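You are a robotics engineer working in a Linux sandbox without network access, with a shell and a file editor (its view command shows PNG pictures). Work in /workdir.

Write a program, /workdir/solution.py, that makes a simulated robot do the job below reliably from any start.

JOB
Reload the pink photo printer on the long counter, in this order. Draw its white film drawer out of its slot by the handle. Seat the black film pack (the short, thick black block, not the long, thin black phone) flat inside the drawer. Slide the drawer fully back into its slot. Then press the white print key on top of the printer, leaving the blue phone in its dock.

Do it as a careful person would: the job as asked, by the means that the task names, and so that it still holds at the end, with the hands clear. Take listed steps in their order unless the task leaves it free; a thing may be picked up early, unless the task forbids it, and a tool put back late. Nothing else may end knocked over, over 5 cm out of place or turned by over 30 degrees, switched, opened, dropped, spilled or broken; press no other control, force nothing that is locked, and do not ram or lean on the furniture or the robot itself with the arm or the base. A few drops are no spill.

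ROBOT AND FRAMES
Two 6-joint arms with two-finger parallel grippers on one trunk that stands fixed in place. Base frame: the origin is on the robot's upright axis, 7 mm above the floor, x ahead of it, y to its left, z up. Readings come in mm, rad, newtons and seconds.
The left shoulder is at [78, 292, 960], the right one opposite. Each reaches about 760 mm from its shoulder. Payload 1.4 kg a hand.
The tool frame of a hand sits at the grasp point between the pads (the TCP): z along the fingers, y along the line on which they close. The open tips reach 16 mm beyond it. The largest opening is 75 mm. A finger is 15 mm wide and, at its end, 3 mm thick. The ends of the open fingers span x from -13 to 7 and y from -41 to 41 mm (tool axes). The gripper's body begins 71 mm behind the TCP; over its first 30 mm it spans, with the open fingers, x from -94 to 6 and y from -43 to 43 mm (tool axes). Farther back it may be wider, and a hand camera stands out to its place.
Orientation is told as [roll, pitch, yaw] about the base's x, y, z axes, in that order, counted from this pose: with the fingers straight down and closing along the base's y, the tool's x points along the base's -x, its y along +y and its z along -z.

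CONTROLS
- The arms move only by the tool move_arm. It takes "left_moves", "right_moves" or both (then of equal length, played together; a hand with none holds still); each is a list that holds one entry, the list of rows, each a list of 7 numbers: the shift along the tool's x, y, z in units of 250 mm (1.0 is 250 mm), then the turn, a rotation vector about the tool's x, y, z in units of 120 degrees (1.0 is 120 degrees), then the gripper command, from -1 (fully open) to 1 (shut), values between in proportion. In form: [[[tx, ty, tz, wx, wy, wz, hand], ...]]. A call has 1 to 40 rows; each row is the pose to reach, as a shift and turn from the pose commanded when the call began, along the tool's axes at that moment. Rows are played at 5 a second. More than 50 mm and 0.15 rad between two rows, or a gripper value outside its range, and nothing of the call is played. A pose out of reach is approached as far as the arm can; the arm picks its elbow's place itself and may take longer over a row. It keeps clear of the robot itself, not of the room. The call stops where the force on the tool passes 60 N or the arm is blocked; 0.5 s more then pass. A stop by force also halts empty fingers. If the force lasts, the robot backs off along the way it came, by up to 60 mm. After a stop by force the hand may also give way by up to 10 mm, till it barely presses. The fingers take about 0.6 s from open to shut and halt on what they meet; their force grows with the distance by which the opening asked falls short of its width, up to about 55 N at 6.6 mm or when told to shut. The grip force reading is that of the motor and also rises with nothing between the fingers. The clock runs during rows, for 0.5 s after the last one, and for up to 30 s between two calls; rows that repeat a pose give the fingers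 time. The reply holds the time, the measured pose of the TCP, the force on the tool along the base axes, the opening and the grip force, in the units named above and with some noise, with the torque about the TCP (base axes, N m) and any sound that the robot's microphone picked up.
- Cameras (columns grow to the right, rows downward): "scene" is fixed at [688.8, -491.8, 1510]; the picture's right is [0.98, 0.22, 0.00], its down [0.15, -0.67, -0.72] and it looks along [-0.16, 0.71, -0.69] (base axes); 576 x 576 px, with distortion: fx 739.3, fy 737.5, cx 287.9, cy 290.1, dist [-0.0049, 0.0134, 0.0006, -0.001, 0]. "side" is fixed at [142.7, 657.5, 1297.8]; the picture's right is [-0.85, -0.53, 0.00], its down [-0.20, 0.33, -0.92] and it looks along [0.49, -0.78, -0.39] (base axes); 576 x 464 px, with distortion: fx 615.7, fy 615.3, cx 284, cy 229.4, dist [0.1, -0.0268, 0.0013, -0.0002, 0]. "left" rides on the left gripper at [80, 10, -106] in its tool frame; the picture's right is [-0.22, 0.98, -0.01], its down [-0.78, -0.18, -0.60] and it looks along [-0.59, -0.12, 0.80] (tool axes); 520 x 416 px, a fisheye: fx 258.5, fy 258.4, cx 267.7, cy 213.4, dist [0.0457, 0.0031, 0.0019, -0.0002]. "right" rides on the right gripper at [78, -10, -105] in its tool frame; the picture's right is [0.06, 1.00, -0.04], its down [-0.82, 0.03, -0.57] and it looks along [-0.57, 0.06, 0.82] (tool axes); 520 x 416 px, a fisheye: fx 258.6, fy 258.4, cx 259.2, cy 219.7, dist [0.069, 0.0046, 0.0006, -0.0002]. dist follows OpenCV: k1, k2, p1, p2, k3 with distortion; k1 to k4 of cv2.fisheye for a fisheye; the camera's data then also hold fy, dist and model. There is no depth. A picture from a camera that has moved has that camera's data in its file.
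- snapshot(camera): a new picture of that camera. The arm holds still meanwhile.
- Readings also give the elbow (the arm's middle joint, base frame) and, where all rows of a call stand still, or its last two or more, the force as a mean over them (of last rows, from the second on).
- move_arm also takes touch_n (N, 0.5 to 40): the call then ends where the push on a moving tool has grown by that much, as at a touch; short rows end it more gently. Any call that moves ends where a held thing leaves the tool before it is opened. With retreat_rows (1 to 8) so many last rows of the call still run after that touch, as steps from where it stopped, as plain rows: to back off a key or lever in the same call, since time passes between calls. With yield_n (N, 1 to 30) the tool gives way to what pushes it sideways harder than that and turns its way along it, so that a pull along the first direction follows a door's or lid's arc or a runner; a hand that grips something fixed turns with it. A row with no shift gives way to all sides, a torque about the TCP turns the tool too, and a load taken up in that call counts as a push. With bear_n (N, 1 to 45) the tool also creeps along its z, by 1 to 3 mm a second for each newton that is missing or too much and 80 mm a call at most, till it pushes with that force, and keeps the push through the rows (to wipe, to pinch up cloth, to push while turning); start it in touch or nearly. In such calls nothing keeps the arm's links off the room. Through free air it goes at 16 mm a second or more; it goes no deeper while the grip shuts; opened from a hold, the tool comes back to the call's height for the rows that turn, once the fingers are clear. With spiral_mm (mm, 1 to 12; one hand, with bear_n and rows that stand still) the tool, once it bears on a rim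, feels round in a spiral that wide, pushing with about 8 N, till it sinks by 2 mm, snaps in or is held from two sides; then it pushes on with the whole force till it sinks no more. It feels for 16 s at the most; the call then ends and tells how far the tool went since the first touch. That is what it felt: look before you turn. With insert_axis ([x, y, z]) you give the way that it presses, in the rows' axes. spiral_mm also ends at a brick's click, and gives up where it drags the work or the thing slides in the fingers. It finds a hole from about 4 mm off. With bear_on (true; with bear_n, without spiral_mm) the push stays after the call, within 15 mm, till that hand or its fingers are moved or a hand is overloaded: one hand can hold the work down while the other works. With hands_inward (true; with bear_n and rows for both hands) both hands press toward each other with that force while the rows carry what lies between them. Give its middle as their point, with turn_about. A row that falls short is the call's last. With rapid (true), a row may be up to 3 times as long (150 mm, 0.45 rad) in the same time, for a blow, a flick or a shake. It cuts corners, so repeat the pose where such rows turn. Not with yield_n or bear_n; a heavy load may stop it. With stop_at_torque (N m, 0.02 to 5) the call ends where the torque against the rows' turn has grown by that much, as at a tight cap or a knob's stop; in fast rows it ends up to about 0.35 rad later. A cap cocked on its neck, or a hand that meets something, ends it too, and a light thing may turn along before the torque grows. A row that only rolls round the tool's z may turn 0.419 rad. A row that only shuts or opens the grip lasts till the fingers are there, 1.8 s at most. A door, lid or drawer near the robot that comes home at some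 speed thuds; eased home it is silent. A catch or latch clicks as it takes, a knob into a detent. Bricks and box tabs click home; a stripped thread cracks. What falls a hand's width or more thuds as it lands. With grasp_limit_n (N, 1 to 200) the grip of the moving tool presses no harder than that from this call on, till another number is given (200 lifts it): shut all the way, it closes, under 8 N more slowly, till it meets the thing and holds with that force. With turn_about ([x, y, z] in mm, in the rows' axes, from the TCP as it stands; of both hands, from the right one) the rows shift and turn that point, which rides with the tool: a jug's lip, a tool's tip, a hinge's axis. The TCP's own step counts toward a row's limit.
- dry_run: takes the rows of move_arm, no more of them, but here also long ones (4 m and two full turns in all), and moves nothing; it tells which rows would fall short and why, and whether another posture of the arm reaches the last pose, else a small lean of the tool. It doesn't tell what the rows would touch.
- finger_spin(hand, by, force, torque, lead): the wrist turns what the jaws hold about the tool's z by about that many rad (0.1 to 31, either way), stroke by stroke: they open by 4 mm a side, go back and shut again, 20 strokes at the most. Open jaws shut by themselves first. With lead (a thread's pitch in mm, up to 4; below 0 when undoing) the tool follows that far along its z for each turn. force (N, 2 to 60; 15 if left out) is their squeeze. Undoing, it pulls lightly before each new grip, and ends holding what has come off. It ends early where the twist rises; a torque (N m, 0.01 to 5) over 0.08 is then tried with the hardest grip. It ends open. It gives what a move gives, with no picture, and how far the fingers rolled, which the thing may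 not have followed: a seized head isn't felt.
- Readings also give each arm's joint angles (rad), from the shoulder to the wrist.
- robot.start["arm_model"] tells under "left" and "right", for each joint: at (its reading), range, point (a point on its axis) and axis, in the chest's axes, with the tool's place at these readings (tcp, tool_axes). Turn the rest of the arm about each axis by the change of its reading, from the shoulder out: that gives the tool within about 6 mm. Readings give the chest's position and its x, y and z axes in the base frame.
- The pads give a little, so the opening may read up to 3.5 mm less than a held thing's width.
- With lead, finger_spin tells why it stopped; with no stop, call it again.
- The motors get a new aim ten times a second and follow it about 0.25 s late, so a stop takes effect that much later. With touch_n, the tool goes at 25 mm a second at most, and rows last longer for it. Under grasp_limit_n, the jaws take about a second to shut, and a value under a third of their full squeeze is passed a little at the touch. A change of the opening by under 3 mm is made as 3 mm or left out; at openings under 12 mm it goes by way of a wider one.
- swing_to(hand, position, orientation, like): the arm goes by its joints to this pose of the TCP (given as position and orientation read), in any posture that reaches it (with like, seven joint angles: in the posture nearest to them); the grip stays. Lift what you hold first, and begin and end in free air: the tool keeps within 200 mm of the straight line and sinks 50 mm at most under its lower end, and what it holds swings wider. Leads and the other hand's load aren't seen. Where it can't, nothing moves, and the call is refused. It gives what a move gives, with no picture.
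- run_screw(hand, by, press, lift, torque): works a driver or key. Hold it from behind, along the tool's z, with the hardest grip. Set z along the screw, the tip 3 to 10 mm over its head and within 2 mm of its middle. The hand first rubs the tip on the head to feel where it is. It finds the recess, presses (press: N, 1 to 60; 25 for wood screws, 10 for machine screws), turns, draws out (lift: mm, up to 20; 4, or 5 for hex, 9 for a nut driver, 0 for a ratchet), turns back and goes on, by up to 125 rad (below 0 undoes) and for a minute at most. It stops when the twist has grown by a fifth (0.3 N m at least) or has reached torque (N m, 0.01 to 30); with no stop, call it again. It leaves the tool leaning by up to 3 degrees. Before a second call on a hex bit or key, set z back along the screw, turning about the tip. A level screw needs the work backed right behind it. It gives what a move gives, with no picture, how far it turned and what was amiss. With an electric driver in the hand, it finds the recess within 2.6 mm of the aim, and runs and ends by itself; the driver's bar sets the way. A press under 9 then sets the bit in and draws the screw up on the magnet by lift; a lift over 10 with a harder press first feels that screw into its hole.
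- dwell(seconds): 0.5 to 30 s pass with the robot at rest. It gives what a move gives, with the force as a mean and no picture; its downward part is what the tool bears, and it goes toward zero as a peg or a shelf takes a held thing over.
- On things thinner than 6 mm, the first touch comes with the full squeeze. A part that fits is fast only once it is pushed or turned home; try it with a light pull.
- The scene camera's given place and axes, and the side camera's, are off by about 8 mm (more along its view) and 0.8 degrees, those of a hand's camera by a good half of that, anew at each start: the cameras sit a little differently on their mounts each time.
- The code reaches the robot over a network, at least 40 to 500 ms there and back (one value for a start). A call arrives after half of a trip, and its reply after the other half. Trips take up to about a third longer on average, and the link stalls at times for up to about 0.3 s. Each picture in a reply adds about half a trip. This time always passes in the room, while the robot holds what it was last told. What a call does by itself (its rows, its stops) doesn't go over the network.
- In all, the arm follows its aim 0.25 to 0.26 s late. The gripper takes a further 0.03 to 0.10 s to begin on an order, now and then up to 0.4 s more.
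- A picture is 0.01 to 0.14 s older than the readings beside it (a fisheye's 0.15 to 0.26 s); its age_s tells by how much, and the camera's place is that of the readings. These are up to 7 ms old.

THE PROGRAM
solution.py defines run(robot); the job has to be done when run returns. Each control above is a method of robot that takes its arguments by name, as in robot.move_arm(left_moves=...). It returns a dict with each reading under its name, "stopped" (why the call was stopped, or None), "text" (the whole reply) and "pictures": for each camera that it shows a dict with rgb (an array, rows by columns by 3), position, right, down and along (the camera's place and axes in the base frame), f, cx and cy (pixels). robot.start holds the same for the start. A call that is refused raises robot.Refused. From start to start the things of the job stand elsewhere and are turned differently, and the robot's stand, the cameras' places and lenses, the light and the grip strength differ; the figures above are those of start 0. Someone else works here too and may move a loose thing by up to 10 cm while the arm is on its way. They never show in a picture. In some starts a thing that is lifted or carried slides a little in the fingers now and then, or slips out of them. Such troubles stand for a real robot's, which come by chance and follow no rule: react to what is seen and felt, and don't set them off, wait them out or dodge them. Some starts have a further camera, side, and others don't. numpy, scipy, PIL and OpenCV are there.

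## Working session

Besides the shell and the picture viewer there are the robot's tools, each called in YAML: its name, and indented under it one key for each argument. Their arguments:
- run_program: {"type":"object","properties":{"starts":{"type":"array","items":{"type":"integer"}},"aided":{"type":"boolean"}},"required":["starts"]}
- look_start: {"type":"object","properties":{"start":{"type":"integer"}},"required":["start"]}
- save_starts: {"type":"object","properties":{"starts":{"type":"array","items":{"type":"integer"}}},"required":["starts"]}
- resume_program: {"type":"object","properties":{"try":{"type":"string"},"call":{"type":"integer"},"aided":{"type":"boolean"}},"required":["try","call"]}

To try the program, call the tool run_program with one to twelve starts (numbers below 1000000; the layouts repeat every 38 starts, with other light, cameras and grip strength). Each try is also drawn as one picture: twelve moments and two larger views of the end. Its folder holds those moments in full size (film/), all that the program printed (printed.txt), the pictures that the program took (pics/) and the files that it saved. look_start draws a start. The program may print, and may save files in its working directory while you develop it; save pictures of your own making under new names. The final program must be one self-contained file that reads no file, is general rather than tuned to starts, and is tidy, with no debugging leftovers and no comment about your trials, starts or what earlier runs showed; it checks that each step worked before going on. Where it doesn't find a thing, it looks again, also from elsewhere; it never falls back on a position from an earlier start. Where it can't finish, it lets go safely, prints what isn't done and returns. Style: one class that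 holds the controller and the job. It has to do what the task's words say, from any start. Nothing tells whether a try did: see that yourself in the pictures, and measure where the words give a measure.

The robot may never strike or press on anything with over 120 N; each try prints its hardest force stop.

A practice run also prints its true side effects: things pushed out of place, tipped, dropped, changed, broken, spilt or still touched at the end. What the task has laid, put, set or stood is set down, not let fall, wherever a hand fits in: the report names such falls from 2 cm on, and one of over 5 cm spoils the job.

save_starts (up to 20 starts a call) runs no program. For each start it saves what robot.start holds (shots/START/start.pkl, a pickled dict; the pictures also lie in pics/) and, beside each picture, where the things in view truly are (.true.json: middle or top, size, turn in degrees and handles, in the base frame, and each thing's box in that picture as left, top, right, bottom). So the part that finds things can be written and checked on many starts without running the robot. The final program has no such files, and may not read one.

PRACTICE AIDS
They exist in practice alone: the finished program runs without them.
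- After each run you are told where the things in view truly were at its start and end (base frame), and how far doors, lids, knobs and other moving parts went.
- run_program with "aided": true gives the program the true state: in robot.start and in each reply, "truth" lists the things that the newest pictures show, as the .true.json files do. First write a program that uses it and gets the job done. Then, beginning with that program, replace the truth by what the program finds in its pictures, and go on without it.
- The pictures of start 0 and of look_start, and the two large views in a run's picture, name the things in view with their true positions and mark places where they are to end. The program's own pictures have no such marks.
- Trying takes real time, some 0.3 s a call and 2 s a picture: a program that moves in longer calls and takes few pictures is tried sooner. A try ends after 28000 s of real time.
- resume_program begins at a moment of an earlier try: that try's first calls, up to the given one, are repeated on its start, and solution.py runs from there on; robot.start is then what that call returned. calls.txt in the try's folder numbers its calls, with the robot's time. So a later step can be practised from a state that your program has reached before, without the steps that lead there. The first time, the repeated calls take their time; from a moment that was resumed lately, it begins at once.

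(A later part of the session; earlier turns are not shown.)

```bash
cd /workdir && head -c 29000 src/60_job.py
```

```text
    # ---------------------------------------------------------------- finding things

    def fixed_cameras(self):
        return [camera for camera in ("scene", "side") if camera in self.robot.start["pictures"]]

    def pictures_all_round(self):
        """Pictures from the fixed cameras and then from the hands, at one place after another."""
        for camera in self.fixed_cameras():
            yield camera, self.snapshot(camera)
        for views in zip(*VIEWS.values()):
            for hand, view in zip(HANDS, views):
                self.park(OTHER[hand])
                self.travel(hand, view)
                for camera in (hand, "scene"):
                    yield camera, self.snapshot(camera)

    def find(self, thing, at_hand=()):
        for camera, picture in itertools.chain(at_hand, self.pictures_all_round()):
            if self.sees_printer(camera, picture) and thing == "printer":
                return
            if self.search(camera, picture, thing):
                return
        raise RuntimeError(f"the {thing} is nowhere to be seen")

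    def survey(self):
        """Find the printer and the pack, and learn where the hands and their cameras truly are."""
        pictures = {camera: dict(picture) for camera, picture in self.robot.start["pictures"].items()}
        for hand in HANDS:
            self.fit(hand, pictures[hand], (hand,), 0.55)
        for thing in THINGS:
            self.find(thing, [(camera, pictures[camera]) for camera in self.fixed_cameras()])
        for camera in self.fixed_cameras():
            self.sees_printer(camera, pictures[camera])
        for hand in sorted(HANDS, key=lambda hand: abs(self.reading(hand)[1, 3])):
            self.travel(hand, VIEWS[hand][0])
            picture = self.snapshot(hand)
            self.fit(hand, picture, (hand,), 0.45)
            self.sees_printer(hand, picture)
            self.sees_pack(hand, picture)

    # ---------------------------------------------------------------- planning

    def plan_handle(self):
        """The hand for the drawer, and its pose on the handle in the drawer's frame."""
        # Beside a hand that steadies the printer, it has to come more from its own side.
        swings, aside = ((46,), 9) if self.needs_steadying else ((12, 19, 26), 0)
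        options, angles = [], np.array(list(itertools.product(range(36, 63, 2), swings)))
        for hand, side in SIDE.items():
            grips = np.array([HANDLE @ shift(y=aside * side) @ lean(0, tilt, 90 * side) @ turn(y=-swing)
                              @ shift(z=-7) for tilt, swing in angles])
            cost = self.strain(hand, self.world("printer") @ shift(4) @ grips)
            cost += np.sum(((angles - (44, 15)) / (12, 20)) ** 2, 1)
            options += [(c, hand, grip) for c, grip in zip(cost, grips)]
        return cheapest(options)[1:]

    def plan_touch(self, spots, tilts):
        """The hand for touching the spots with shut fingertips, and its pose about a spot."""
        options = []
        for hand, side in SIDE.items():
            x, y = (spots[0] - self.arms[hand]["point"][0])[:2]
            heading = np.degrees(np.arctan2(y, x)) - 8 * side
            stances = np.array([lean(heading, tilt, 90 * side) @ shift(z=-TIP) for tilt in tilts])
            poses = np.array([shift(*spot) @ shift(z=10) @ stances for spot in spots])
            cost = self.strain(hand, poses.reshape(-1, 4, 4)).reshape(len(spots), -1).max(0)
            room = self.clearance(poses, self.hand_points(hand, 0)).min(0)
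            cost += ((tilts - tilts[0]) / 30) ** 2 + np.maximum(5 - room, 0)
            options += [(c, hand, stance) for c, stance in zip(cost, stances)]
        self.note("touch", min(o[0] for o in options))  #DEV
        return cheapest(options)[1:]

    def plan_steadying(self, hand):
        """A spot near the printer's corner, the pose about it and the opening that lay a pad on it.

        The other finger hangs just over the counter, so the hand can't fall far if the pad slips.
        """
        side, printer, options = SIDE[hand], self.world("printer"), []
        leans = pose(axes=printer[:3, :3]) @ [lean(-39 * side, tilt, 90 * side) for tilt in range(54, 75, 2)]
        for inset, opening in itertools.product((12, 9.5, 7), (52, 56, 60)):
            spot, pad = (inset, side * (HALF_WIDTH - inset), TOP), (0, side * opening / 2, TIP)
            stances, points = leans @ inv(shift(*pad)), self.hand_points(hand, opening)
            poses = shift(*apply(printer, spot)[0]) @ stances
            room = self.clearance(poses, points[norm(points - pad, axis=1) > 30], ("counter", "printer"))
            cost = self.strain(hand, poses) + 0.2 * np.maximum(6 - room, 0) ** 2 - opening / 30 - inset / 4
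            options += [(c, spot, stance, opening) for c, stance in zip(cost, stances)]
        self.note("steady", cheapest(options)[:2], cheapest(options)[3])  #DEV
        return cheapest(options)[1:]

    def grip_costs(self, hand, places, grips, opening):
        """The cost of holding the pack at each of the places with each of the grips."""
        poses = np.array(places)[:, None] @ grips
        cost = self.strain(hand, (shift(z=15) @ poses).reshape(-1, 4, 4)).reshape(poses.shape[:2])
        fair = cost < 20
        if fair.any():
            points = self.hand_points(hand, opening)
            room = np.minimum(self.clearance(poses[fair], points, ("printer", "drawer")),
                              self.clearance(poses[fair], points[points[:, 2] < 0], ("counter",)) - 3)
            cost[fair] += 0.4 * np.maximum(4 - room, 0) ** 2
        return cost

    @staticmethod
    def pack_grips(tilts, offsets, banks=(0,)):
        """Poses of the hand across the pack's width, in the pack's frame, and how awkward each is."""
        grips, costs = [], []
        for tilt, offset, bank in itertools.product(tilts, offsets, banks):
            axes = turn(x=bank) @ lean(0, tilt)
            lowest = apply(axes, box((-8, 7), (-36, 36), [16]))[:, 2].min()
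            grips.append(shift(offset, 0, -6.5 - lowest) @ axes)
            costs.append(((tilt - 25) / 30) ** 2 + (offset / 28) ** 4 + (bank / 6) ** 2)
        return np.array(grips), np.array(costs)

    def seat(self, pitch=0):
        """The pack's pose in the open part of the drawer, its far end raised by pitch degrees."""
        middle = 2 + self.drawn_out() / 2
        return self.world("drawer") @ shift(middle - 46, 0, SEAT_HEIGHT - 9) @ turn(y=-pitch) @ shift(46, 0, 9)

    def plan_loading(self, places):
        """For each place of the pack: the cost, hand, end, grip and pitch of loading it from there."""
        grips, awkward = self.pack_grips(range(22, 55, 4), (-15, -22, -29))
        pitches, options, present = np.array([0, 4, 8]), [[] for _ in places], self.belief()
        self.expect_drawer(DRAWER_TRAVEL - 1, 0)
        for hand in HANDS:
            there = self.grip_costs(hand, [self.seat(pitch) for pitch in pitches], grips, 64)
            there += (pitches[:, None] / 6) ** 2
            for flip in (turn(), turn(z=180)):
                here = self.grip_costs(hand, np.array(places) @ flip, grips, OPEN)
                for choice, costs in zip(options, here + there.min(0) + awkward):
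                    i = costs.argmin()
                    choice.append((costs[i], hand, flip, grips[i], pitches[there[:, i].argmin()]))
        self.believe(present)
        return [cheapest(choice) for choice in options]

    def plan_transfer(self, places, drawbacks):
        """The cost, hand, end, grip and place of carrying the pack to one of the places."""
        grips, awkward = self.pack_grips(range(-15, 50, 10), (-25, -12, 0), (-8, 0, 8))
        pack, options = self.world("pack"), []
        drawbacks = drawbacks + [gap(pack, place)[0] / 150 for place in places]
        for hand in HANDS:
            there = self.grip_costs(hand, places, grips, OPEN) + drawbacks[:, None]
            for flip in (turn(), turn(z=180)):
                costs = self.grip_costs(hand, [pack @ flip], grips, OPEN)[0] + there.min(0) + awkward
                i = costs.argmin()
                options.append((costs[i], hand, flip, grips[i], places[there[:, i].argmin()]))
        return cheapest(options)

    def pack_in_the_way(self):
        """Whether the drawer, or a hand that helps to draw it, would run into the pack."""
        hand, grip = self.plan_handle()
        points = np.r_[apply(grip, self.hand_points(hand, AJAR)), fill(box((-24, 0), (-52, 52), (9, 35)), 6)]
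        poses = [self.world("printer") @ shift(-x) for x in np.linspace(0, DRAWER_TRAVEL + 5, 8)]
        room = self.clearance(poses, points, ("pack",)).min()
        if self.needs_steadying:
            spot, stance, opening = self.plan_steadying(OTHER[hand])
            contact = shift(*apply(self.world("printer"), spot)[0]) @ stance
            room = min(room, self.clearance(contact, self.hand_points(OTHER[hand], opening), ("pack",)))
        return room < 8

    # ---------------------------------------------------------------- the pack

    def holds_pack(self, hand):
        return 57 < self.width(hand) < 70

    def pick(self, hand, flip, grip):
        """Take the pack and lift it a little; returns whether it is in the hand."""
        self.local["pack"] = self.local["pack"] @ flip
        self.doubt("pack", (4, 4, 0))
        planned = self.world("pack")
        self.park(OTHER[hand])
        self.opening[hand] = OPEN
        self.travel(hand, shift(z=65) @ planned @ shift(-15) @ grip)
        if "pack" not in self.look(hand) or gap(planned, self.world("pack"))[0] > 20:
            return False
        if not self.steer(hand, "pack", lambda: shift(z=27) @ self.world("pack") @ grip):
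            return False
        self.glide(hand, self.world("pack") @ grip, 6)
        self.trim(hand, self.world("pack") @ grip, 2.5, 2)
        self.note("at pack", (inv(self.world("pack")) @ self.world(hand))[:3, 3] - grip[:3, 3])  #DEV
        if self.world(hand)[2, 3] - (self.world("pack") @ grip)[2, 3] < 7:
            self.grip(hand, 0, grasp_limit_n=35)
        if self.holds_pack(hand):
            held = inv(self.world(hand)) @ self.world("pack")
            squared = rot(np.cross(held[:3, 1], (0, 1, 0))) @ held[:3, :3]
            self.put("pack", hand, self.world(hand) @ pose(held[:3, 3] * [1, 0, 1], squared), 1, 1)
        else:
            self.grip(hand, OPEN)
        self.glide(hand, shift(z=28) @ self.world(hand))
        return self.still_held(hand)

    def still_held(self, hand):
        if self.parent["pack"] == hand and not self.holds_pack(hand):
            self.put("pack", "counter", self.lying(self.world("pack"), 9), (10, 10, 0), (0, 0, 8))
        return self.parent["pack"] == hand

    def lying(self, T, height):
        """The pose T laid level at a height over the counter."""
        heading = np.degrees(np.arctan2(T[1, 0], T[0, 0]))
        return shift(*T[:2, 3], self.world("counter")[2, 3] + height) @ turn(z=heading)

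    def let_go(self, hand, support, height, opening=OPEN):
        """Open the hand round the pack that rests on its support, and lift the fingers clear."""
        self.put("pack", support, self.lying(self.world("pack"), height), (3, 3, 0), (0, 0, 3))
        self.grip(hand, opening)
        self.glide(hand, shift(z=40) @ self.world(hand), 6)

    def holding_over(self, place, grip, height):
        """The hand's pose that has the pack at a height over its place, however it sits in the grip."""
        goal = place @ grip
        wanted, held = apply(place, PACK), apply(goal @ self.local["pack"], PACK)
        return shift(*(wanted - held).mean(0)[:2], wanted[:, 2].min() - held[:, 2].min() + height) @ goal

    def lay_down(self, hand, place, grip):
        self.travel(hand, self.holding_over(place, grip, 22))
        if self.still_held(hand):
            self.check_hold(hand)
            self.glide(hand, self.holding_over(place, grip, 0), 5)
            self.let_go(hand, "counter", 9)

    def touch(self, hand, thing, spot, stance, opening=0):
        """Bring a fingertip just over a spot of a thing; returns the pose on it, None if it is gone."""
        def over(height):
            return shift(*apply(self.world(thing), spot)[0]) @ shift(z=height) @ stance

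        self.park(OTHER[hand])
        self.opening[hand] = opening
        self.travel(hand, over(35) @ shift(z=-25))
        if thing not in self.look(hand) or not self.steer(hand, thing, lambda: over(14), 3):
            return None
        self.glide(hand, over(2), 3)
        return over(0)

    def lift_off(self, hand, contact):
        """Ease the push off, and only then raise the fingertips, so that they don't scrape and catch."""
        self.glide(hand, contact, 3)
        self.glide(hand, shift(z=32) @ contact, 6)
        if self.world(hand)[2, 3] < contact[2, 3] + 12:
            self.glide(hand, contact)
            self.caught = hand
            raise RuntimeError(f"the {hand} hand is caught")

    def drag(self, target):
        """Slide the pack toward a point, with the fingertips resting on its top."""
        top = apply(self.world("pack"), (0, 0, 9))[0]
        hand, stance = self.plan_touch([top, np.r_[target[:2], top[2]]], np.arange(20, 61, 4))
        on_top = self.touch(hand, "pack", (0, 0, 9), stance)
        if on_top is not None:
            way = np.r_[target[:2] - self.world("pack")[:2, 3], 0]
            self.glide(hand, on_top, push=(0, 0, -3))
            self.glide(hand, shift(*way) @ on_top, 6, unit(way) + (0, 0, -3))
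            self.put("pack", "counter", shift(*way) @ self.world("pack"), (10, 10, 0), (0, 0, 8))
            self.lift_off(hand, shift(*way) @ on_top)
        return hand

    def check_on_pack(self, camera):
        if "pack" not in self.look(camera):
            self.find("pack", [(camera, self.snapshot(camera))])

    def pack_was_put_in_the_way(self, hand):
        """Whether the pack has left its place and is now seen where the drawer would meet it."""
        views, known = [(camera, self.snapshot(camera)) for camera in ("scene", hand)], self.belief()
        if any(self.sees_pack(*view) for view in views):
            return False
        if any(self.search(*view, "pack") for view in views) and self.pack_in_the_way():
            return True
        self.believe(known)
        return False

    def ready_pack(self):
        """Shift the pack till it is out of the drawer's way and can be loaded; returns that plan."""
        for _ in range(6):
            pack = self.world("pack")
            places = [self.world("printer") @ place for place in SPARE_PLACES]
            loading, *others = self.plan_loading([pack, *places])
            costs = np.array([plan[0] for plan in others])
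            self.note("ready", loading[0], costs.min(), self.pack_in_the_way())  #DEV
            if loading[0] < costs.min() + 3 and (self.drawn_out() > 100 or not self.pack_in_the_way()):
                return loading[1:]
            cost, hand, flip, grip, place = self.plan_transfer(places, costs - costs.min())
            self.note("transfer", cost, hand, grip[:3, 3], np.degrees(np.arccos(-grip[2, 2])))  #DEV
            if cost > 8:
                hand = self.drag(min(places, key=lambda place: gap(place, pack)[0])[:3, 3])
            elif self.pick(hand, flip, grip):
                self.lay_down(hand, place, grip)
            self.check_on_pack(hand)
        raise RuntimeError("the pack can't be brought to where it can be loaded")

    def lower_into_drawer(self, hand, grip, pitch):
        def over(height):
            return self.holding_over(self.seat(pitch), grip, height)

        self.travel(hand, over(40))
        if self.still_held(hand):
            self.check_hold(hand)
        for height in (36, 22, 10):
            if not self.still_held(hand):
                return
            self.steer(hand, "printer", lambda: over(height))
        self.glide(hand, over(0), 4)
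        self.let_go(hand, "drawer", SEAT_HEIGHT, 72)

    def seated(self, hand):
        """Look into the drawer from above and tell whether the pack lies flat in it."""
        self.travel(hand, self.seat() @ shift(-50, 0, 100) @ lean(0, 38))
        picture = self.snapshot(hand)
        return self.sees_printer(hand, picture) and self.shows_pack_seated(hand, picture)

    # ---------------------------------------------------------------- the steps of the job

    def take_handle(self, hand, grip):
        def before(distance):
            return self.world("drawer") @ grip @ shift(z=-distance)

        self.opening[hand] = AJAR
        self.travel(hand, shift(z=25) @ before(50))
        if self.parent["pack"] == "counter" and self.pack_was_put_in_the_way(hand):
            return False
        if "printer" not in self.look(hand) or not self.steer(hand, "printer", lambda: before(22)):
            return False
        self.glide(hand, before(0), 6)
        self.trim(hand, before(0), 2.5, 2)
        self.note("at handle", (inv(before(0)) @ self.world(hand))[:3, 3])  #DEV
        self.grip(hand, 0, grasp_limit_n=200)
        return True

    def holds_handle(self, hand):
        return 2.5 < self.width(hand) < 12

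    def let_go_of_handle(self, hand):
        self.grip(hand, AJAR - 4)
        self.glide(hand, self.world(hand) @ shift(z=-35))
        self.doubt("drawer", (3, 0, 0))

    def printer_in_scene(self):
        """The printer's pose as the scene camera sees it now, which no give of the arms affects."""
        self.sees_printer("scene", self.snapshot("scene"))
        return inv(self.world("scene camera")) @ self.world("printer")

    def haul(self, hand, distance, force, stood):
        """Move the held handle inward; returns the hand's lag, and how far the printer has slid."""
        inward, start = self.world("printer")[:3, 0], self.world(hand)
        self.glide(hand, shift(*inward * distance) @ start, 3, inward * np.sign(distance) * force)
        moved = (self.world(hand) - start)[:3, 3] @ inward
        self.expect_drawer(self.drawn_out() - moved, 3)
        # Whatever part of the way the drawer did not slide, the printer did.
        share = np.zeros(len(self.cov))
        share[[self.span("printer").start, self.span("drawer").start]] = moved / 2, -moved / 2
        self.cov += np.outer(share, share)
        self.doubt("printer", (1, 2, 0), (0, 0, 1.5))
        self.doubt(hand + " arm", 2, 0.5)
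        slid = (inv(stood) @ self.printer_in_scene())[0, 3]
        self.look(hand)
        self.note("haul", distance, force, "lag", abs(distance) - abs(moved), "slid", slid, "out", self.drawn_out())  #DEV
        return abs(distance) - abs(moved), slid

    def stroke_drawer(self, hand, target, within, stood):
        """Move the held handle in short strokes while the printer stays; returns how far that slid."""
        steadied = self.needs_steadying
        for length in [11] * 16 if steadied else [12] + [25] * 8:
            rest = self.drawn_out() - target
            lag, slid = self.haul(hand, np.sign(rest) * min(abs(rest) + 2.5, length), self.drawer_force, stood)
            if abs(self.drawn_out() - target) < within or not self.holds_handle(hand):
                return 0
            self.drawer_force = np.clip(self.drawer_force + 0.5 * lag, 1, 13)
            self.needs_steadying |= abs(slid) > SLIDE_LIMIT or self.drawer_force > 4.5
            if abs(slid) > SLIDE_LIMIT or self.needs_steadying and not steadied:
                break
        return slid

    def slide_drawer(self, target, within):
        """Take the handle and move the drawer toward the target; a stiff one takes both hands."""
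        hand, grip = self.plan_handle()
        helper, on_corner = OTHER[hand], None
        if self.needs_steadying:
            on_corner = self.touch(helper, "printer", *self.plan_steadying(helper))
        if on_corner is None:
            self.park(helper)
        if self.take_handle(hand, grip):
            if on_corner is not None:
                against = (5 * np.sign(target - self.drawn_out()), 0, -12)
                self.glide(helper, on_corner, 3, self.world("printer")[:3, :3] @ against)
            stood = self.printer_in_scene()
            slid = self.stroke_drawer(hand, target, within, stood)
            self.grip(hand, 0)
            if on_corner is not None:
                self.lift_off(helper, on_corner)
            if abs(slid) > SLIDE_LIMIT:
                self.haul(hand, -slid, 3, stood)
            self.let_go_of_handle(hand)
        if "printer" not in self.look(hand):
            self.find("printer")

    def open_drawer(self):
        for attempt in range(8):
            if self.drawn_out() > DRAWER_TRAVEL - 4.5 - 0.3 * attempt:
                return
            if attempt:
                self.check_on_pack("scene")
            self.ready_pack()
            self.slide_drawer(DRAWER_TRAVEL, 2.7)
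        raise RuntimeError(f"the drawer comes out by only {self.drawn_out():.0f} mm")

    def seat_pack(self):
        for _ in range(8):
            hand, flip, grip, pitch = self.ready_pack()
            self.note("load", hand, grip[:3, 3], np.degrees(np.arccos(-grip[2, 2])), pitch)  #DEV
            if self.pick(hand, flip, grip):
                self.lower_into_drawer(hand, grip, pitch)
                if self.seated(hand):
                    self.put("pack", "drawer", self.seat(), 0, 0)
                    return
            self.check_on_pack(hand)
        raise RuntimeError("the pack won't go into the drawer")

    def shut_drawer(self):
        for attempt in range(8):
            if self.drawn_out() < 1.3 + 0.25 * attempt:
                return
            self.slide_drawer(0, 0.8)
        raise RuntimeError(f"the drawer stays {self.drawn_out():.0f} mm out")

    def press_key(self):
        for _ in range(3):
            hand, stance = self.plan_touch(apply(self.world("printer"), KEY), np.arange(40, 77, 2))
            self.heard = ""
            on_key = self.touch(hand, "printer", KEY, stance)
            if on_key is None:
                self.find("printer")
                continue
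            for force in (1, 2.5, 4.5, 7, 10, 14, 18):
                clicked = "click" in self.heard
                self.glide(hand, on_key, 3, (0, 0, -force))
                self.note("key", force, (inv(self.world("printer")) @ self.world(hand) @ shift(z=TIP))[:3, 3] - KEY, self.heard)  #DEV
                if clicked and force > 4:
                    break
            self.lift_off(hand, on_key)
            if "click" in self.heard:
                return
        raise RuntimeError("the key didn't click")

    def withdraw(self):
        """Put down or let go of what is held, and take the hands away."""
        for hand in sorted(set(HANDS) - {self.caught}, key=lambda hand: -self.reading(hand)[0, 3]):
            if self.still_held(hand):
                self.lay_down(hand, self.world("printer") @ SPARE_PLACES[hand == "left"], inv(self.local["pack"]))
            elif self.holds_handle(hand):
                self.let_go_of_handle(hand)
            self.park(hand)

    def run(self):
        steps = [("find the printer and the pack", self.survey), ("draw out the drawer", self.open_drawer),
                 ("seat the film pack", self.seat_pack), ("shut the drawer", self.shut_drawer),
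                 ("press the print key", self.press_key)]
        try:
            while steps:
                steps[0][1]()
                print("Done:", steps.pop(0)[0])
        except (RuntimeError, self.robot.Refused) as trouble:
            print(f"Not done: {', '.join(name for name, _ in steps)} ({trouble})")
        with contextlib.suppress(self.robot.Refused):
            self.withdraw()


def run(robot):
    Reloader(robot).run()
```

```bash
cd /workdir && cat dev/ed.py dev/devtail.py dev/resume.py dev/x1.py dev/show.py dev/tbrace.py dev/tfalse.py dev/tf2.py dev/vis.py dev/build.py; ls runs | tail -40; ls shots
```

```text
S='/workdir/src/40_see.py';M='/workdir/src/50_move.py';J='/workdir/src/60_job.py';C='/workdir/src/10_model.py';H='/workdir/src/00_head.py';D='/workdir/dev/devtail.py'
def sub(f,a,b):
    s=open(f).read(); assert s.count(a)==1,(f,a,s.count(a)); open(f,'w').write(s.replace(a,b))
def between(f,a,b,new):
    s=open(f).read();i=s.index(a);j=s.index(b,i+1) if b else len(s);open(f,'w').write(s[:i]+new+s[j:])

import pickle, re, time, sys, traceback
np.set_printoptions(precision=1, suppress=True, linewidth=220)
def _fmt(a):
    if isinstance(a,(float,np.floating)): return '%.2f'%a if abs(a)<1 else '%.1f'%a
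    if isinstance(a,(list,tuple,np.ndarray)): return '['+' '.join(_fmt(x) for x in a)+']'
    return str(a)
class Spy:
    def __init__(s,robot,owner): s.r=robot;s.o=owner;s.start=robot.start;s.Refused=robot.Refused;s.n=0
    def __getattr__(s,name):
        def f(**k):
            r=getattr(s.r,name)(**k);s.n+=1
            ex=[l for l in r['text'].split('\n') if l and not re.match(r'(time_s|left_|right_|chest|taken|left joints|right joints|stops so far|stopped in)',l)]
            if ex or r.get('stopped'): s.o.note('!!',name,r.get('stopped'),ex)
            for t in r.get('truth',[]) or []:
                if 'top' not in t: s.o.T[t['name']]=t
            for p in r['pictures'].values(): p['n']=s.n
            return r
        return f
class Dev(Reloader):
    def __init__(s,robot):
        s.lines=[];s.fits=[];s.pics={};s.T={};s.cost=0;s.insearch=False
        super().__init__(Spy(robot,s))
    def note(s,*a): s.lines.append('%d %.0fs '%(s.robot.n,s.last['time_s'])+' '.join(_fmt(x) for x in a))
    def state(s):
        P=s.world('printer');K=inv(s.world('drawer' if s.parent['pack']=='drawer' else 'printer'))@s.world('pack')
        return 'P',np.r_[P[:3,3],np.degrees(rotvec(P[:3,:3])[2])],'out',s.drawn_out(),'K',s.parent['pack'],K[:3,3],Rotation.from_matrix(K[:3,:3]).as_euler('xyz',degrees=True).round(1)
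    def search(s,*a):
        s.insearch=True;r=super().search(*a);s.insearch=False;s.keep(a[0],a[1],THINGS[a[2]][0],s.belief(),float(r));s.note('  found',r,*s.state());return r
    def keep(s,camera,picture,frames,b,m):
        key=(picture.get('n',0),camera)
        if key not in s.pics: s.pics[key]={k:(cv2.imencode('.png',v)[1] if k=='rgb' else v) for k,v in picture.items() if isinstance(k,str)}
        s.fits.append(dict(key=key,frames=frames,prior=b,post=s.belief(),merit=m,last={k:v for k,v in s.last.items() if k not in('pictures','truth')},T=dict(s.T)))
    def fit(s,camera,picture,frames,least=.5):
        b=s.belief();m=super().fit(camera,picture,frames,least)
        if not s.insearch:
            s.keep(camera,picture,frames,b,m)
            if s.dev:
                st=s.state()
                s.note('  fit',camera,frames[0],'OK' if m else 'NO',s.dev[0]['merit'],len(s.dev[0]['w']),*(st[4:] if frames[0]=='pack' else st[:4] if frames[0]=='printer' else ()),*(('arm',s.local[camera+' arm'][:3,3]) if camera in HANDS and frames[0]=='printer' else ()))
        return m
    def glide(s,h,G,*a,**k):
        r=super().glide(h,G,*a,**k);s.note('    glide',h,G[:3,3],'err',s.world(h)[:3,3]-G[:3,3],gap(s.world(h),G)[1],'q',s.joints(h)[2],'w',s.width(h));return r
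    def trim(s,h,G,*a,**k):
        n=s.robot.n;r=super().trim(h,G,*a,**k)
        if s.robot.n>n: s.note('    trim',s.robot.n-n,'err',s.world(h)[:3,3]-G[:3,3],gap(s.world(h),G)[1])
        return r
    def grip(s,h,*a,**k):
        p=s.world(h)[:3,3];super().grip(h,*a,**k);s.note('    grip',h,a[0],'w',s.width(h),'moved',s.world(h)[:3,3]-p)
def run(robot):
    d=Dev(robot);t=time.process_time()
    try: d.run()
    except Exception: print(traceback.format_exc()[-900:])
    print('calls',d.robot.n,'pics',len(d.pics),'cpu %.0f'%(time.process_time()-t),' '.join(_fmt(x) for x in d.state()))
    open('notes.txt','w').write('\n'.join(d.lines)+'\n')
    pickle.dump(dict(start=robot.start,fits=d.fits,pics=d.pics),open('log.pkl','wb'))
"""python3 resume.py RUN CALL test.py : builds solution.py = dev source + test(d), with the belief of that moment."""
import sys,pickle,base64,zlib
from build import source
run,call,test=sys.argv[1],int(sys.argv[2]),sys.argv[3]
L=pickle.load(open(f'/workdir/runs/{run}/log.pkl','rb'))
st=dict(L['start']);st['pictures']={c:{k:v for k,v in p.items() if k!='rgb'} for c,p in st['pictures'].items()}
f=[f for f in L['fits'] if f['key'][0]<=call][-1]
blob=base64.b64encode(zlib.compress(pickle.dumps((st,f['post'],f['last'])))).decode()
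open('/workdir/solution.py','w').write(source()+'''
import base64,zlib
def tprinter(T):
    d=T['film drawer'];R=rot([0,0,np.arctan2(-d['axis'][1],-d['axis'][0])])
    return pose((np.array(d['centre'])+R@[-54.5+d['now'],0,-17]+np.array(d['handles'][0])+R@[20+d['now'],0,-24])/2,R),d['now']
def tp(d):
    P,o=tprinter(d.T);return _fmt([*P[:3,3],np.degrees(rotvec(P[:3,:3])[2])])+' out %%.1f axz %%.3f'%%(o,d.T['film drawer']['axis'][2])
def run(robot):
    st,b,last=pickle.loads(zlib.decompress(base64.b64decode("%s")))
    now=dict(robot.start);now.pop('pictures',None)
    class R:
        start={**st,**{k:v for k,v in last.items()},**now};Refused=robot.Refused
        def __getattr__(s,n): return getattr(robot,n)
    d=Dev(R());d.believe(b)
    for h in HANDS:
        w=d.width(h);d.opening[h]=0 if w<10 or d.parent['pack']==h else min(w,75);d.take_stock(h)
    try: test(d)
    except Exception: print(traceback.format_exc()[-900:])
    open('notes.txt','w').write('\\n'.join(d.lines)+'\\n')
    pickle.dump(dict(start=R.start,fits=d.fits,pics=d.pics),open('log.pkl','wb'))
'''%blob+open(test).read())
def test(d):
    h='left';rng=np.random.default_rng(3)
    A=pose(axes=d.world(h)[:3,:3])@shift(z=-TIP)
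    def tip(): return (inv(d.world('printer'))@d.world(h)@shift(z=TIP))[:3,3]-KEY
    out=[]
    for k in range(50):
        off=np.r_[rng.uniform(-5,2),rng.uniform(-5,5),0]
        G=shift(*apply(d.world('printer'),KEY+off)[0])@A
        d.glide(h,shift(z=2)@G,6);d.heard=''
        for F in (4.5,7,10): d.glide(h,G,3,(0,0,-F))
        a=tip();d.glide(h,G,3);d.glide(h,shift(z=26)@G,6);c=tip()
        out.append('%.0f,%.0f:%.0f%s'%(off[0],off[1],a[2],'c' if d.heard else '-'))
        if c[2]<10: print('STUCK',k,off);break
    print(' '.join(out));d.snapshot('scene');print(tp(d))
from vis import *
def load(run):
    L=pickle.load(open(glob.glob(f'/workdir/runs/{run}/log.pkl')[0],'rb'));v=V(L['start']);return L,v
def pic(L,key):
    p=dict(L['pics'][key]);p['rgb']=cv2.imdecode(p['rgb'],1);return p
def restore(L,v,f,which='post'):
    v.last=f['last'];v.believe(f[which]);return pic(L,f['key'])
if __name__=='__main__':
    ims=[];lab=[];crop='full' not in sys.argv
    for a in sys.argv[1:]:
        if a=='full': continue
        if 'start' in a: L,v=load(a);run_=a;continue
        f=[f for f in L['fits'] if f['key'][0]==int(a)][-1];p=restore(L,v,f)
        ims.append(overlay(v,f['key'][1],p,[('printer','drawer'),('pack',)],crop=crop));lab.append('%s %s %s'%(run_,a,f['key'][1]))
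    mont(ims,'/workdir/view/a.png',min(3,len(ims)),560,lab)
from vis import *
from scipy.spatial import cKDTree
def dense(v,h,o): return np.concatenate([fill(s[2],14) for s in v.hand_solids(h,o)])
for i in range(20):
    st,T=shot(i);v=V(st);P,now=tprinter(T)
    v.put('counter',None,shift(z=P[2,3]),0,0);v.put('printer','counter',P,0,0);v.expect_drawer(0,0)
    v.needs_steadying=True
    h,g=v.plan_handle();o=OTHER[h];t0=time.time()
    ax,w=v.plan_steadying(o);t0=time.time()-t0
    B=shift(*apply(P,CORNERS[o])[0])@ax
    q,m=v.solve(o,[B,shift(z=14)@B])
    D=dense(v,o,w);t=cKDTree(apply(B,D));c=np.array([t.query(apply(P@shift(-x)@g,dense(v,h,AJAR)))[0].min() for x in (0,30,60,110)])
    v.expect_drawer(110,0);low=D[norm(D-(0,SIDE[o]*w/2,TIP),axis=1)>30]
    c2=[v.clearance([B],low,(f,))[0] for f in ('printer','drawer','counter')]
    z=(inv(P)@B)[:3,2]
    print('%2d'%i,P[:2,3].round(),'%3.0f'%np.degrees(rotvec(P[:3,:3])[2]),o[0],'h%.0f t%.0f w%d'%(np.degrees(np.arctan2(z[1],z[0])),np.degrees(np.arccos(-ax[2,2])),w),'dz%.0f'%ax[2,3],' '.join('%.2f'%a for a in q[0]),m.round(),'hands',c.round(),'room',np.round(c2),v.lines[-1][12:],'%.1fs'%t0)
from show import *
from multiprocessing import Pool
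def feats(v,c,p):
    prior=v.belief();out=[]
    for T in v.candidates(c,p,'pack'):
        for tw in (0,45,90,135):
            v.believe(prior);v.put('pack','counter',T@turn(z=tw),(10,10,0),(0,0,11));v.insearch=True
            m=v.fit(c,p,('pack',))
            if m:
                d=v.dev[0];K=inv(v.world('printer'))@v.world('pack')
                top=v.lightness(c,p,'pack',box((-38,-30,-22,22,30,38),range(-24,25,8),[9])[None])[0]
                ring=v.lightness(c,p,'pack',np.r_[box((-75,75),range(-60,61,15),[-9]),box(range(-60,61,15),(-60,60),[-9])][None])[0]
                vis=v.in_view(p,apply(inv(v.world(c+' camera'))@v.world('pack'),PACK)).sum()
                out.append(dict(m=m,let=v.lettering(c,p,'pack',[shift()]),n=len(d['w']),K=K[:3,3],W=v.world('pack')[:3,3],dark=np.median(ring)-np.median(top),spread=np.percentile(top,90)-np.percentile(top,10),vis=vis,dist=norm((inv(v.world(c+' camera'))@v.world('pack'))[:3,3])))
    v.believe(prior);return out
def one(run):
    L,v=load(run);rng=np.random.default_rng(0);res=[]
    pos=[f for f in L['fits'] if f['frames'][0]=='pack' and f['merit']>.7 and f['post'][0]['pack']=='counter']
    neg=[f for f in L['fits'] if f['frames'][0]=='printer' and f['merit'] and f['post'][0]['pack']=='drawer']
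    for kind,fs,k in (('pos',pos,9),('neg',neg,6)):
        for i in rng.permutation(len(fs))[:k]:
            f=fs[i];p=restore(L,v,f);W=v.world('pack')[:3,3]
            res.append((run,f['key'],kind,W,feats(v,f['key'][1],p)))
    return res
if __name__=='__main__':
    runs=[r.split('/')[-2] for r in sorted(glob.glob('../runs/*/log.pkl')) if r.split('/')[-2][:3] in ('009','010','026') and 'start5' not in r]
    R=sum(Pool(2).map(one,runs,1),[]);pickle.dump(R,open('false.pkl','wb'))
import pickle,numpy as np
R=pickle.load(open('false.pkl','rb'));T=[];F=[];miss=[]
for run,key,kind,W,fs in R:
    t=[f for f in fs if np.linalg.norm((f['W']-W)[:2])<8];o=[f for f in fs if np.linalg.norm((f['W']-W)[:2])>60]
    sc=lambda f:f['m']-.28*(f['let']<.12)
    if kind=='pos':
        if t: T.append((run,key,max(t,key=sc)))
        else: miss.append((run[4:],key))
    if o and sc(max(o,key=sc))>.55: F.append((run,key,max(o,key=sc)))
print(len(R),len(T),'missed',len(miss))
def pr(r): f=r[2];print(r[0],r[1],'m%.2f let%.2f n%d dark%.2f spr%.2f vis%d d%.0f'%(f['m'],f['let'],f['n'],f['dark'],f['spread'],f['vis'],f['dist']),f['K'][:2].round())
for k in ('m','let','n','dark','spread','vis','dist'): print(k,np.percentile([t[2][k] for t in T],[0,3,10,50,90,97,100]).round(2))
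for r in sorted(F,key=lambda r:-r[2]['m'])[:24]: pr(r)
print(len(F))
import sys,os; sys.path.insert(0,'/workdir/dev')
os.environ['OPENBLAS_NUM_THREADS']='1'
import pickle,json,glob,time
from mont import mont
from build import source
exec(source())
def V(start):
    class R: Refused=KeyError
    R.start=start
    v=Dev(R);v.keep=lambda *a:None
    return v
np.set_printoptions(precision=1,suppress=True,linewidth=220)
def truth(ts,T=None):
    T={} if T is None else T
    for t in ts or []:
        if 'top' not in t: T[t['name']]=t
    return T
def tprinter(T):
    d=T['film drawer'];R=rot([0,0,np.arctan2(-d['axis'][1],-d['axis'][0])])
    return pose((np.array(d['centre'])+R@[-54.5+d['now'],0,-17]+np.array(d['handles'][0])+R@[20+d['now'],0,-24])/2,R),d['now']
def tpack(T):
    t=T['film pack'];return shift(*t['centre'])@turn(z=(t['yaw']+180)%180-90)
def shot(i):
    st=pickle.load(open(f'/workdir/shots/{i}/start.pkl','rb'))
    return st,truth(json.load(open(f'/workdir/shots/{i}/pics/000_scene.true.json'))['things'])
def overlay(v,cam,pic,groups,S=3,crop=True):
    im=cv2.resize(pic['rgb'][...,::-1],None,fx=S,fy=S,interpolation=cv2.INTER_CUBIC);al=[]
    for fr,col in zip(groups,[(0,255,0),(0,255,255),(255,255,0)]):
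        e=v.outline(cam,pic,fr)
        if not len(e['line']):continue
        px=v.motion(cam,pic,e)[0];al.append(px);ag=v.agreement(pic,.8,e,px[None])[0]
        for p,a in zip(px,ag): cv2.circle(im,tuple(np.round(((p+.5)*S-.5)*16).astype(int)),20,col if a>.25 else (0,0,255),-1,cv2.LINE_AA,4)
    if crop and al:
        a=np.vstack(al)*S;c=(a.min(0)+a.max(0))/2;h=max((a.max(0)-a.min(0))/[1.25,1])/2+25;h=np.array([h*1.25,h])
        lo=np.maximum(c-h,0).astype(int);hi=(c+h).astype(int);im=im[lo[1]:hi[1],lo[0]:hi[0]]
        H=int(im.shape[1]/1.25)
        im=np.pad(im,((0,max(0,H-im.shape[0])),(0,max(0,int(im.shape[0]*1.25)-im.shape[1])),(0,0)))
    return im
import sys,glob
def source(dev=True):
    s=''.join(open(f).read() for f in sorted(glob.glob('/workdir/src/*.py')))
    if dev: return s+open('/workdir/dev/devtail.py').read()
    return ''.join(l for l in s.splitlines(True) if not l.rstrip().endswith('#DEV')).replace(', raw=False','')
if __name__=='__main__':
    open('/workdir/solution.py','w').write(source('final' not in sys.argv))
006_start1
006_start16
006_start17
008_start0
008_start14
009_start1
009_start2
009_start3
009_start4
009_start5
009_start6
010_start10
010_start11
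010_start12
010_start13
010_start4
010_start7
010_start8
010_start9
011_start13
012_start4
013_start4
014_start13
014_start4
014_start8
015_start8
016_start8
017_start13
018_start13
019_start13
020_start13
021_start8
022_start8
023_start8
024_start8
025_start8
026_start13
026_start14
026_start15
026_start8
0
1
10
11
12
13
14
15
16
17
18
19
2
3
38
39
4
40
41
42
43
44
45
46
47
48
49
5
50
51
52
53
54
55
56
57
6
7
8
9
```

```bash
cd /workdir && for s in 14 15 8 13; do echo == $s; grep -E "haul|!!|grip |key|at handle|steady" runs/026_start$s/notes.txt | cut -c1-170 | tail -32; done
```

```text
== 14
15 28s at handle [-0.22 0.02 -1.4]
16 30s     grip left 0 w 6.2 moved [-0.20 0.30 -0.30]
20 32s haul -12.0 1.5 lag 0.91 slid 0.20 out 11.1
23 36s haul -25.0 2.0 lag 0.08 slid 0.14 out 35.8
26 40s haul -25.0 2.0 lag -0.52 slid 0.17 out 61.3
29 43s haul -25.0 1.7 lag 1.7 slid 0.19 out 85.1
32 47s haul -25.0 2.6 lag 0.97 slid 0.27 out 108.8
33 50s     grip left 0 w 6.1 moved [0.60 0.60 0.20]
34 53s     grip left 20 w 20.1 moved [0.30 1.5 -0.20]
49 77s     grip left 0 w 63.3 moved [1.0 -0.50 -1.5]
65 96s     grip left 72 w 72.3 moved [1.1 -1.1 -0.70]
75 113s at handle [-0.68 0.06 0.18]
76 116s     grip left 0 w 6.2 moved [-0.90 -0.90 -1.0]
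80 118s haul 12.0 2.6 lag -1.3 slid -0.14 out 96.4
83 121s haul 25.0 1.9 lag -0.83 slid -0.02 out 70.9
86 125s haul 25.0 1.5 lag -0.54 slid 0.03 out 45.0
89 129s haul 25.0 1.2 lag 1.3 slid 0.09 out 21.4
90 129s !! move_arm None [heard: thud]
92 132s haul 23.9 1.8 lag 2.0 slid 0.49 out 0.31
93 135s     grip left 0 w 6.1 moved [-0.50 -0.50 -0.70]
94 137s     grip left 20 w 20.1 moved [-0.50 0.80 -1.7]
106 152s at handle [-1.2 -0.61 0.30]
107 154s     grip left 0 w 6.2 moved [0.00 0.00 0.00]
111 156s haul 4.6 1.8 lag 0.55 slid 0.68 out 0.21
112 159s     grip left 0 w 6.1 moved [-1.1 -1.7 -0.20]
113 161s     grip left 20 w 20.1 moved [0.80 0.20 -0.20]
130 183s key 1 [0.15 -1.1 -0.16] 
131 184s key 2.5 [-0.74 0.18 -2.3] 
132 184s !! move_arm None [heard: click]
132 186s key 4.5 [-1.6 0.22 -5.0] heard: click
133 187s key 7 [-1.9 -0.39 -7.1] heard: click
== 15
14 24s at handle [0.02 -0.66 -0.29]
15 26s     grip left 0 w 6.2 moved [1.1 0.10 1.5]
19 28s haul -12.0 1.5 lag 0.78 slid -0.06 out 9.1
22 31s haul -25.0 1.9 lag 1.6 slid -0.21 out 31.6
25 34s haul -25.0 2.7 lag -0.46 slid -0.30 out 56.6
28 37s haul -25.0 2.5 lag -0.28 slid -0.34 out 81.9
31 40s haul -25.0 2.3 lag -0.28 slid -0.47 out 106.6
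34 42s haul -5.9 2.2 lag 2.1 slid -0.54 out 110.1
35 44s     grip left 0 w 6.2 moved [0.30 0.70 0.80]
36 46s     grip left 20 w 20.3 moved [-0.50 0.60 0.80]
51 67s     grip left 0 w 63.6 moved [-0.30 -0.50 -0.50]
83 102s     grip left 72 w 72.5 moved [-0.50 0.70 -0.70]
96 120s at handle [-0.18 0.61 0.22]
97 122s     grip left 0 w 6.2 moved [0.00 -0.30 -0.30]
101 124s haul 12.0 2.2 lag -0.66 slid -0.08 out 98.5
104 127s haul 25.0 1.9 lag 0.39 slid -0.08 out 74.1
107 130s haul 25.0 2.1 lag 0.82 slid -0.06 out 50.2
110 133s haul 25.0 2.5 lag 0.93 slid -0.04 out 26.5
113 136s haul 25.0 2.9 lag -0.77 slid -0.02 out 2.9
114 136s !! move_arm None [heard: thud]
116 138s haul 5.4 2.6 lag 1.7 slid 0.08 out 0.41
117 141s     grip left 0 w 6.2 moved [-0.40 -0.70 -0.50]
118 142s     grip left 20 w 20.3 moved [0.10 0.20 0.10]
130 156s key 1 [0.31 0.40 0.27] 
131 156s !! move_arm None [heard: click]
131 157s key 2.5 [0.34 0.99 -3.2] heard: click
132 158s key 4.5 [-1.1 -0.26 -3.9] heard: click
== 8
71 90s haul -11.0 6.9 lag 5.9 slid -0.77 out 103.3
74 92s haul -9.2 9.9 lag 4.6 slid -1.8 out 105.9
77 94s haul -6.6 12.1 lag 4.2 slid -2.3 out 107.0
80 96s haul -5.5 13.0 lag 3.6 slid -2.4 out 107.6
81 99s     grip left 0 w 6.2 moved [4.2 2.2 3.1]
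84 104s     grip left 20 w 20.2 moved [-1.6 -0.80 -0.30]
86 106s steady [-3.5 [9.5 -59.8 61.7]] 56
91 121s steady [-3.6 [9.5 -59.8 61.7]] 56
101 134s     grip left 0 w 63.3 moved [-0.30 0.40 -0.10]
116 151s     grip left 72 w 72.0 moved [0.90 -0.50 -2.1]
119 154s steady [-3.7 [9.5 -59.8 61.7]] 56
130 183s at handle [-0.76 0.14 -1.2]
131 185s     grip left 0 w 6.2 moved [0.40 -0.30 -1.1]
136 191s haul 11.0 13.0 lag -4.6 slid 0.38 out 97.2
139 193s haul 11.0 10.7 lag -0.30 slid 0.45 out 85.9
142 195s haul 11.0 10.5 lag -0.30 slid 0.50 out 74.4
145 197s haul 11.0 10.4 lag -0.50 slid 0.52 out 63.8
148 199s haul 11.0 10.1 lag -0.30 slid 0.58 out 52.7
151 201s haul 11.0 10.0 lag 0.30 slid 0.60 out 42.4
154 203s haul 11.0 10.1 lag -0.11 slid 0.68 out 31.0
157 205s haul 11.0 10.1 lag 0.38 slid 0.70 out 18.9
160 207s haul 11.0 10.3 lag -0.22 slid 0.78 out 5.9
161 207s !! move_arm None [heard: thud]
163 209s haul 8.4 10.2 lag 2.4 slid 2.4 out 0.33
164 212s     grip left 0 w 6.2 moved [-2.1 -2.7 -1.0]
167 218s     grip left 20 w 20.2 moved [-0.10 0.00 -0.10]
179 240s key 1 [0.28 -0.78 0.38] 
180 241s key 2.5 [0.68 -0.11 -0.88] 
181 242s key 4.5 [-0.63 -0.39 -2.2] 
182 242s !! move_arm None [heard: click]
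182 244s key 7 [-0.99 0.83 -4.6] heard: click
183 245s key 10 [-2.4 0.63 -7.5] heard: click
== 13
59 91s haul -11.0 9.8 lag 0.98 slid -1.5 out 54.0
62 94s haul -11.0 10.3 lag 0.28 slid -1.5 out 64.3
65 96s haul -11.0 10.4 lag -0.84 slid -1.5 out 75.3
68 99s haul -11.0 10.0 lag -0.02 slid -1.4 out 87.1
71 102s haul -11.0 10.0 lag 0.38 slid -1.4 out 98.4
74 105s haul -11.0 10.2 lag -0.23 slid -1.5 out 109.0
75 108s     grip left 0 w 6.0 moved [1.9 2.5 1.6]
78 114s     grip left 20 w 20.0 moved [-1.0 -1.1 -1.0]
80 116s steady [-4.3 [12 -57.3 61.7]] 56
92 144s     grip left 0 w 63.2 moved [0.50 0.20 -0.20]
109 166s     grip left 72 w 72.0 moved [-1.0 0.10 -4.8]
112 170s steady [-4.3 [12 -57.3 61.7]] 56
123 200s at handle [-0.03 -0.06 0.27]
124 202s     grip left 0 w 6.4 moved [0.40 0.00 -1.0]
129 208s haul 11.0 10.2 lag -1.5 slid 0.93 out 100.5
132 211s haul 11.0 9.5 lag 0.96 slid 1.2 out 91.8
135 214s haul 11.0 9.9 lag -0.24 slid 1.6 out 81.0
138 216s haul 11.0 9.8 lag 0.07 slid 1.9 out 70.2
141 219s haul 11.0 9.9 lag 0.59 slid 2.0 out 60.2
144 222s haul 11.0 10.1 lag -0.74 slid 2.3 out 48.7
147 225s haul 11.0 9.8 lag 0.80 slid 2.4 out 38.5
150 227s haul 11.0 10.2 lag -0.24 slid 2.8 out 27.8
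153 230s haul 11.0 10.1 lag 0.89 slid 3.1 out 17.6
156 233s haul 11.0 10.5 lag -0.12 slid 3.5 out 6.7
157 233s !! move_arm None [heard: thud]
159 236s haul 9.2 10.4 lag 1.1 slid 5.5 out 0.43
160 239s     grip left 0 w 6.4 moved [-1.8 -3.2 -1.3]
163 246s     grip left 20 w 20.4 moved [1.6 0.00 1.1]
172 265s !! move_arm None [heard: click]
172 266s key 1 [0.37 -0.65 0.27] heard: click
173 268s key 2.5 [-0.11 -0.46 -2.0] heard: click
174 269s key 4.5 [-0.30 -0.56 -2.4] heard: click
```

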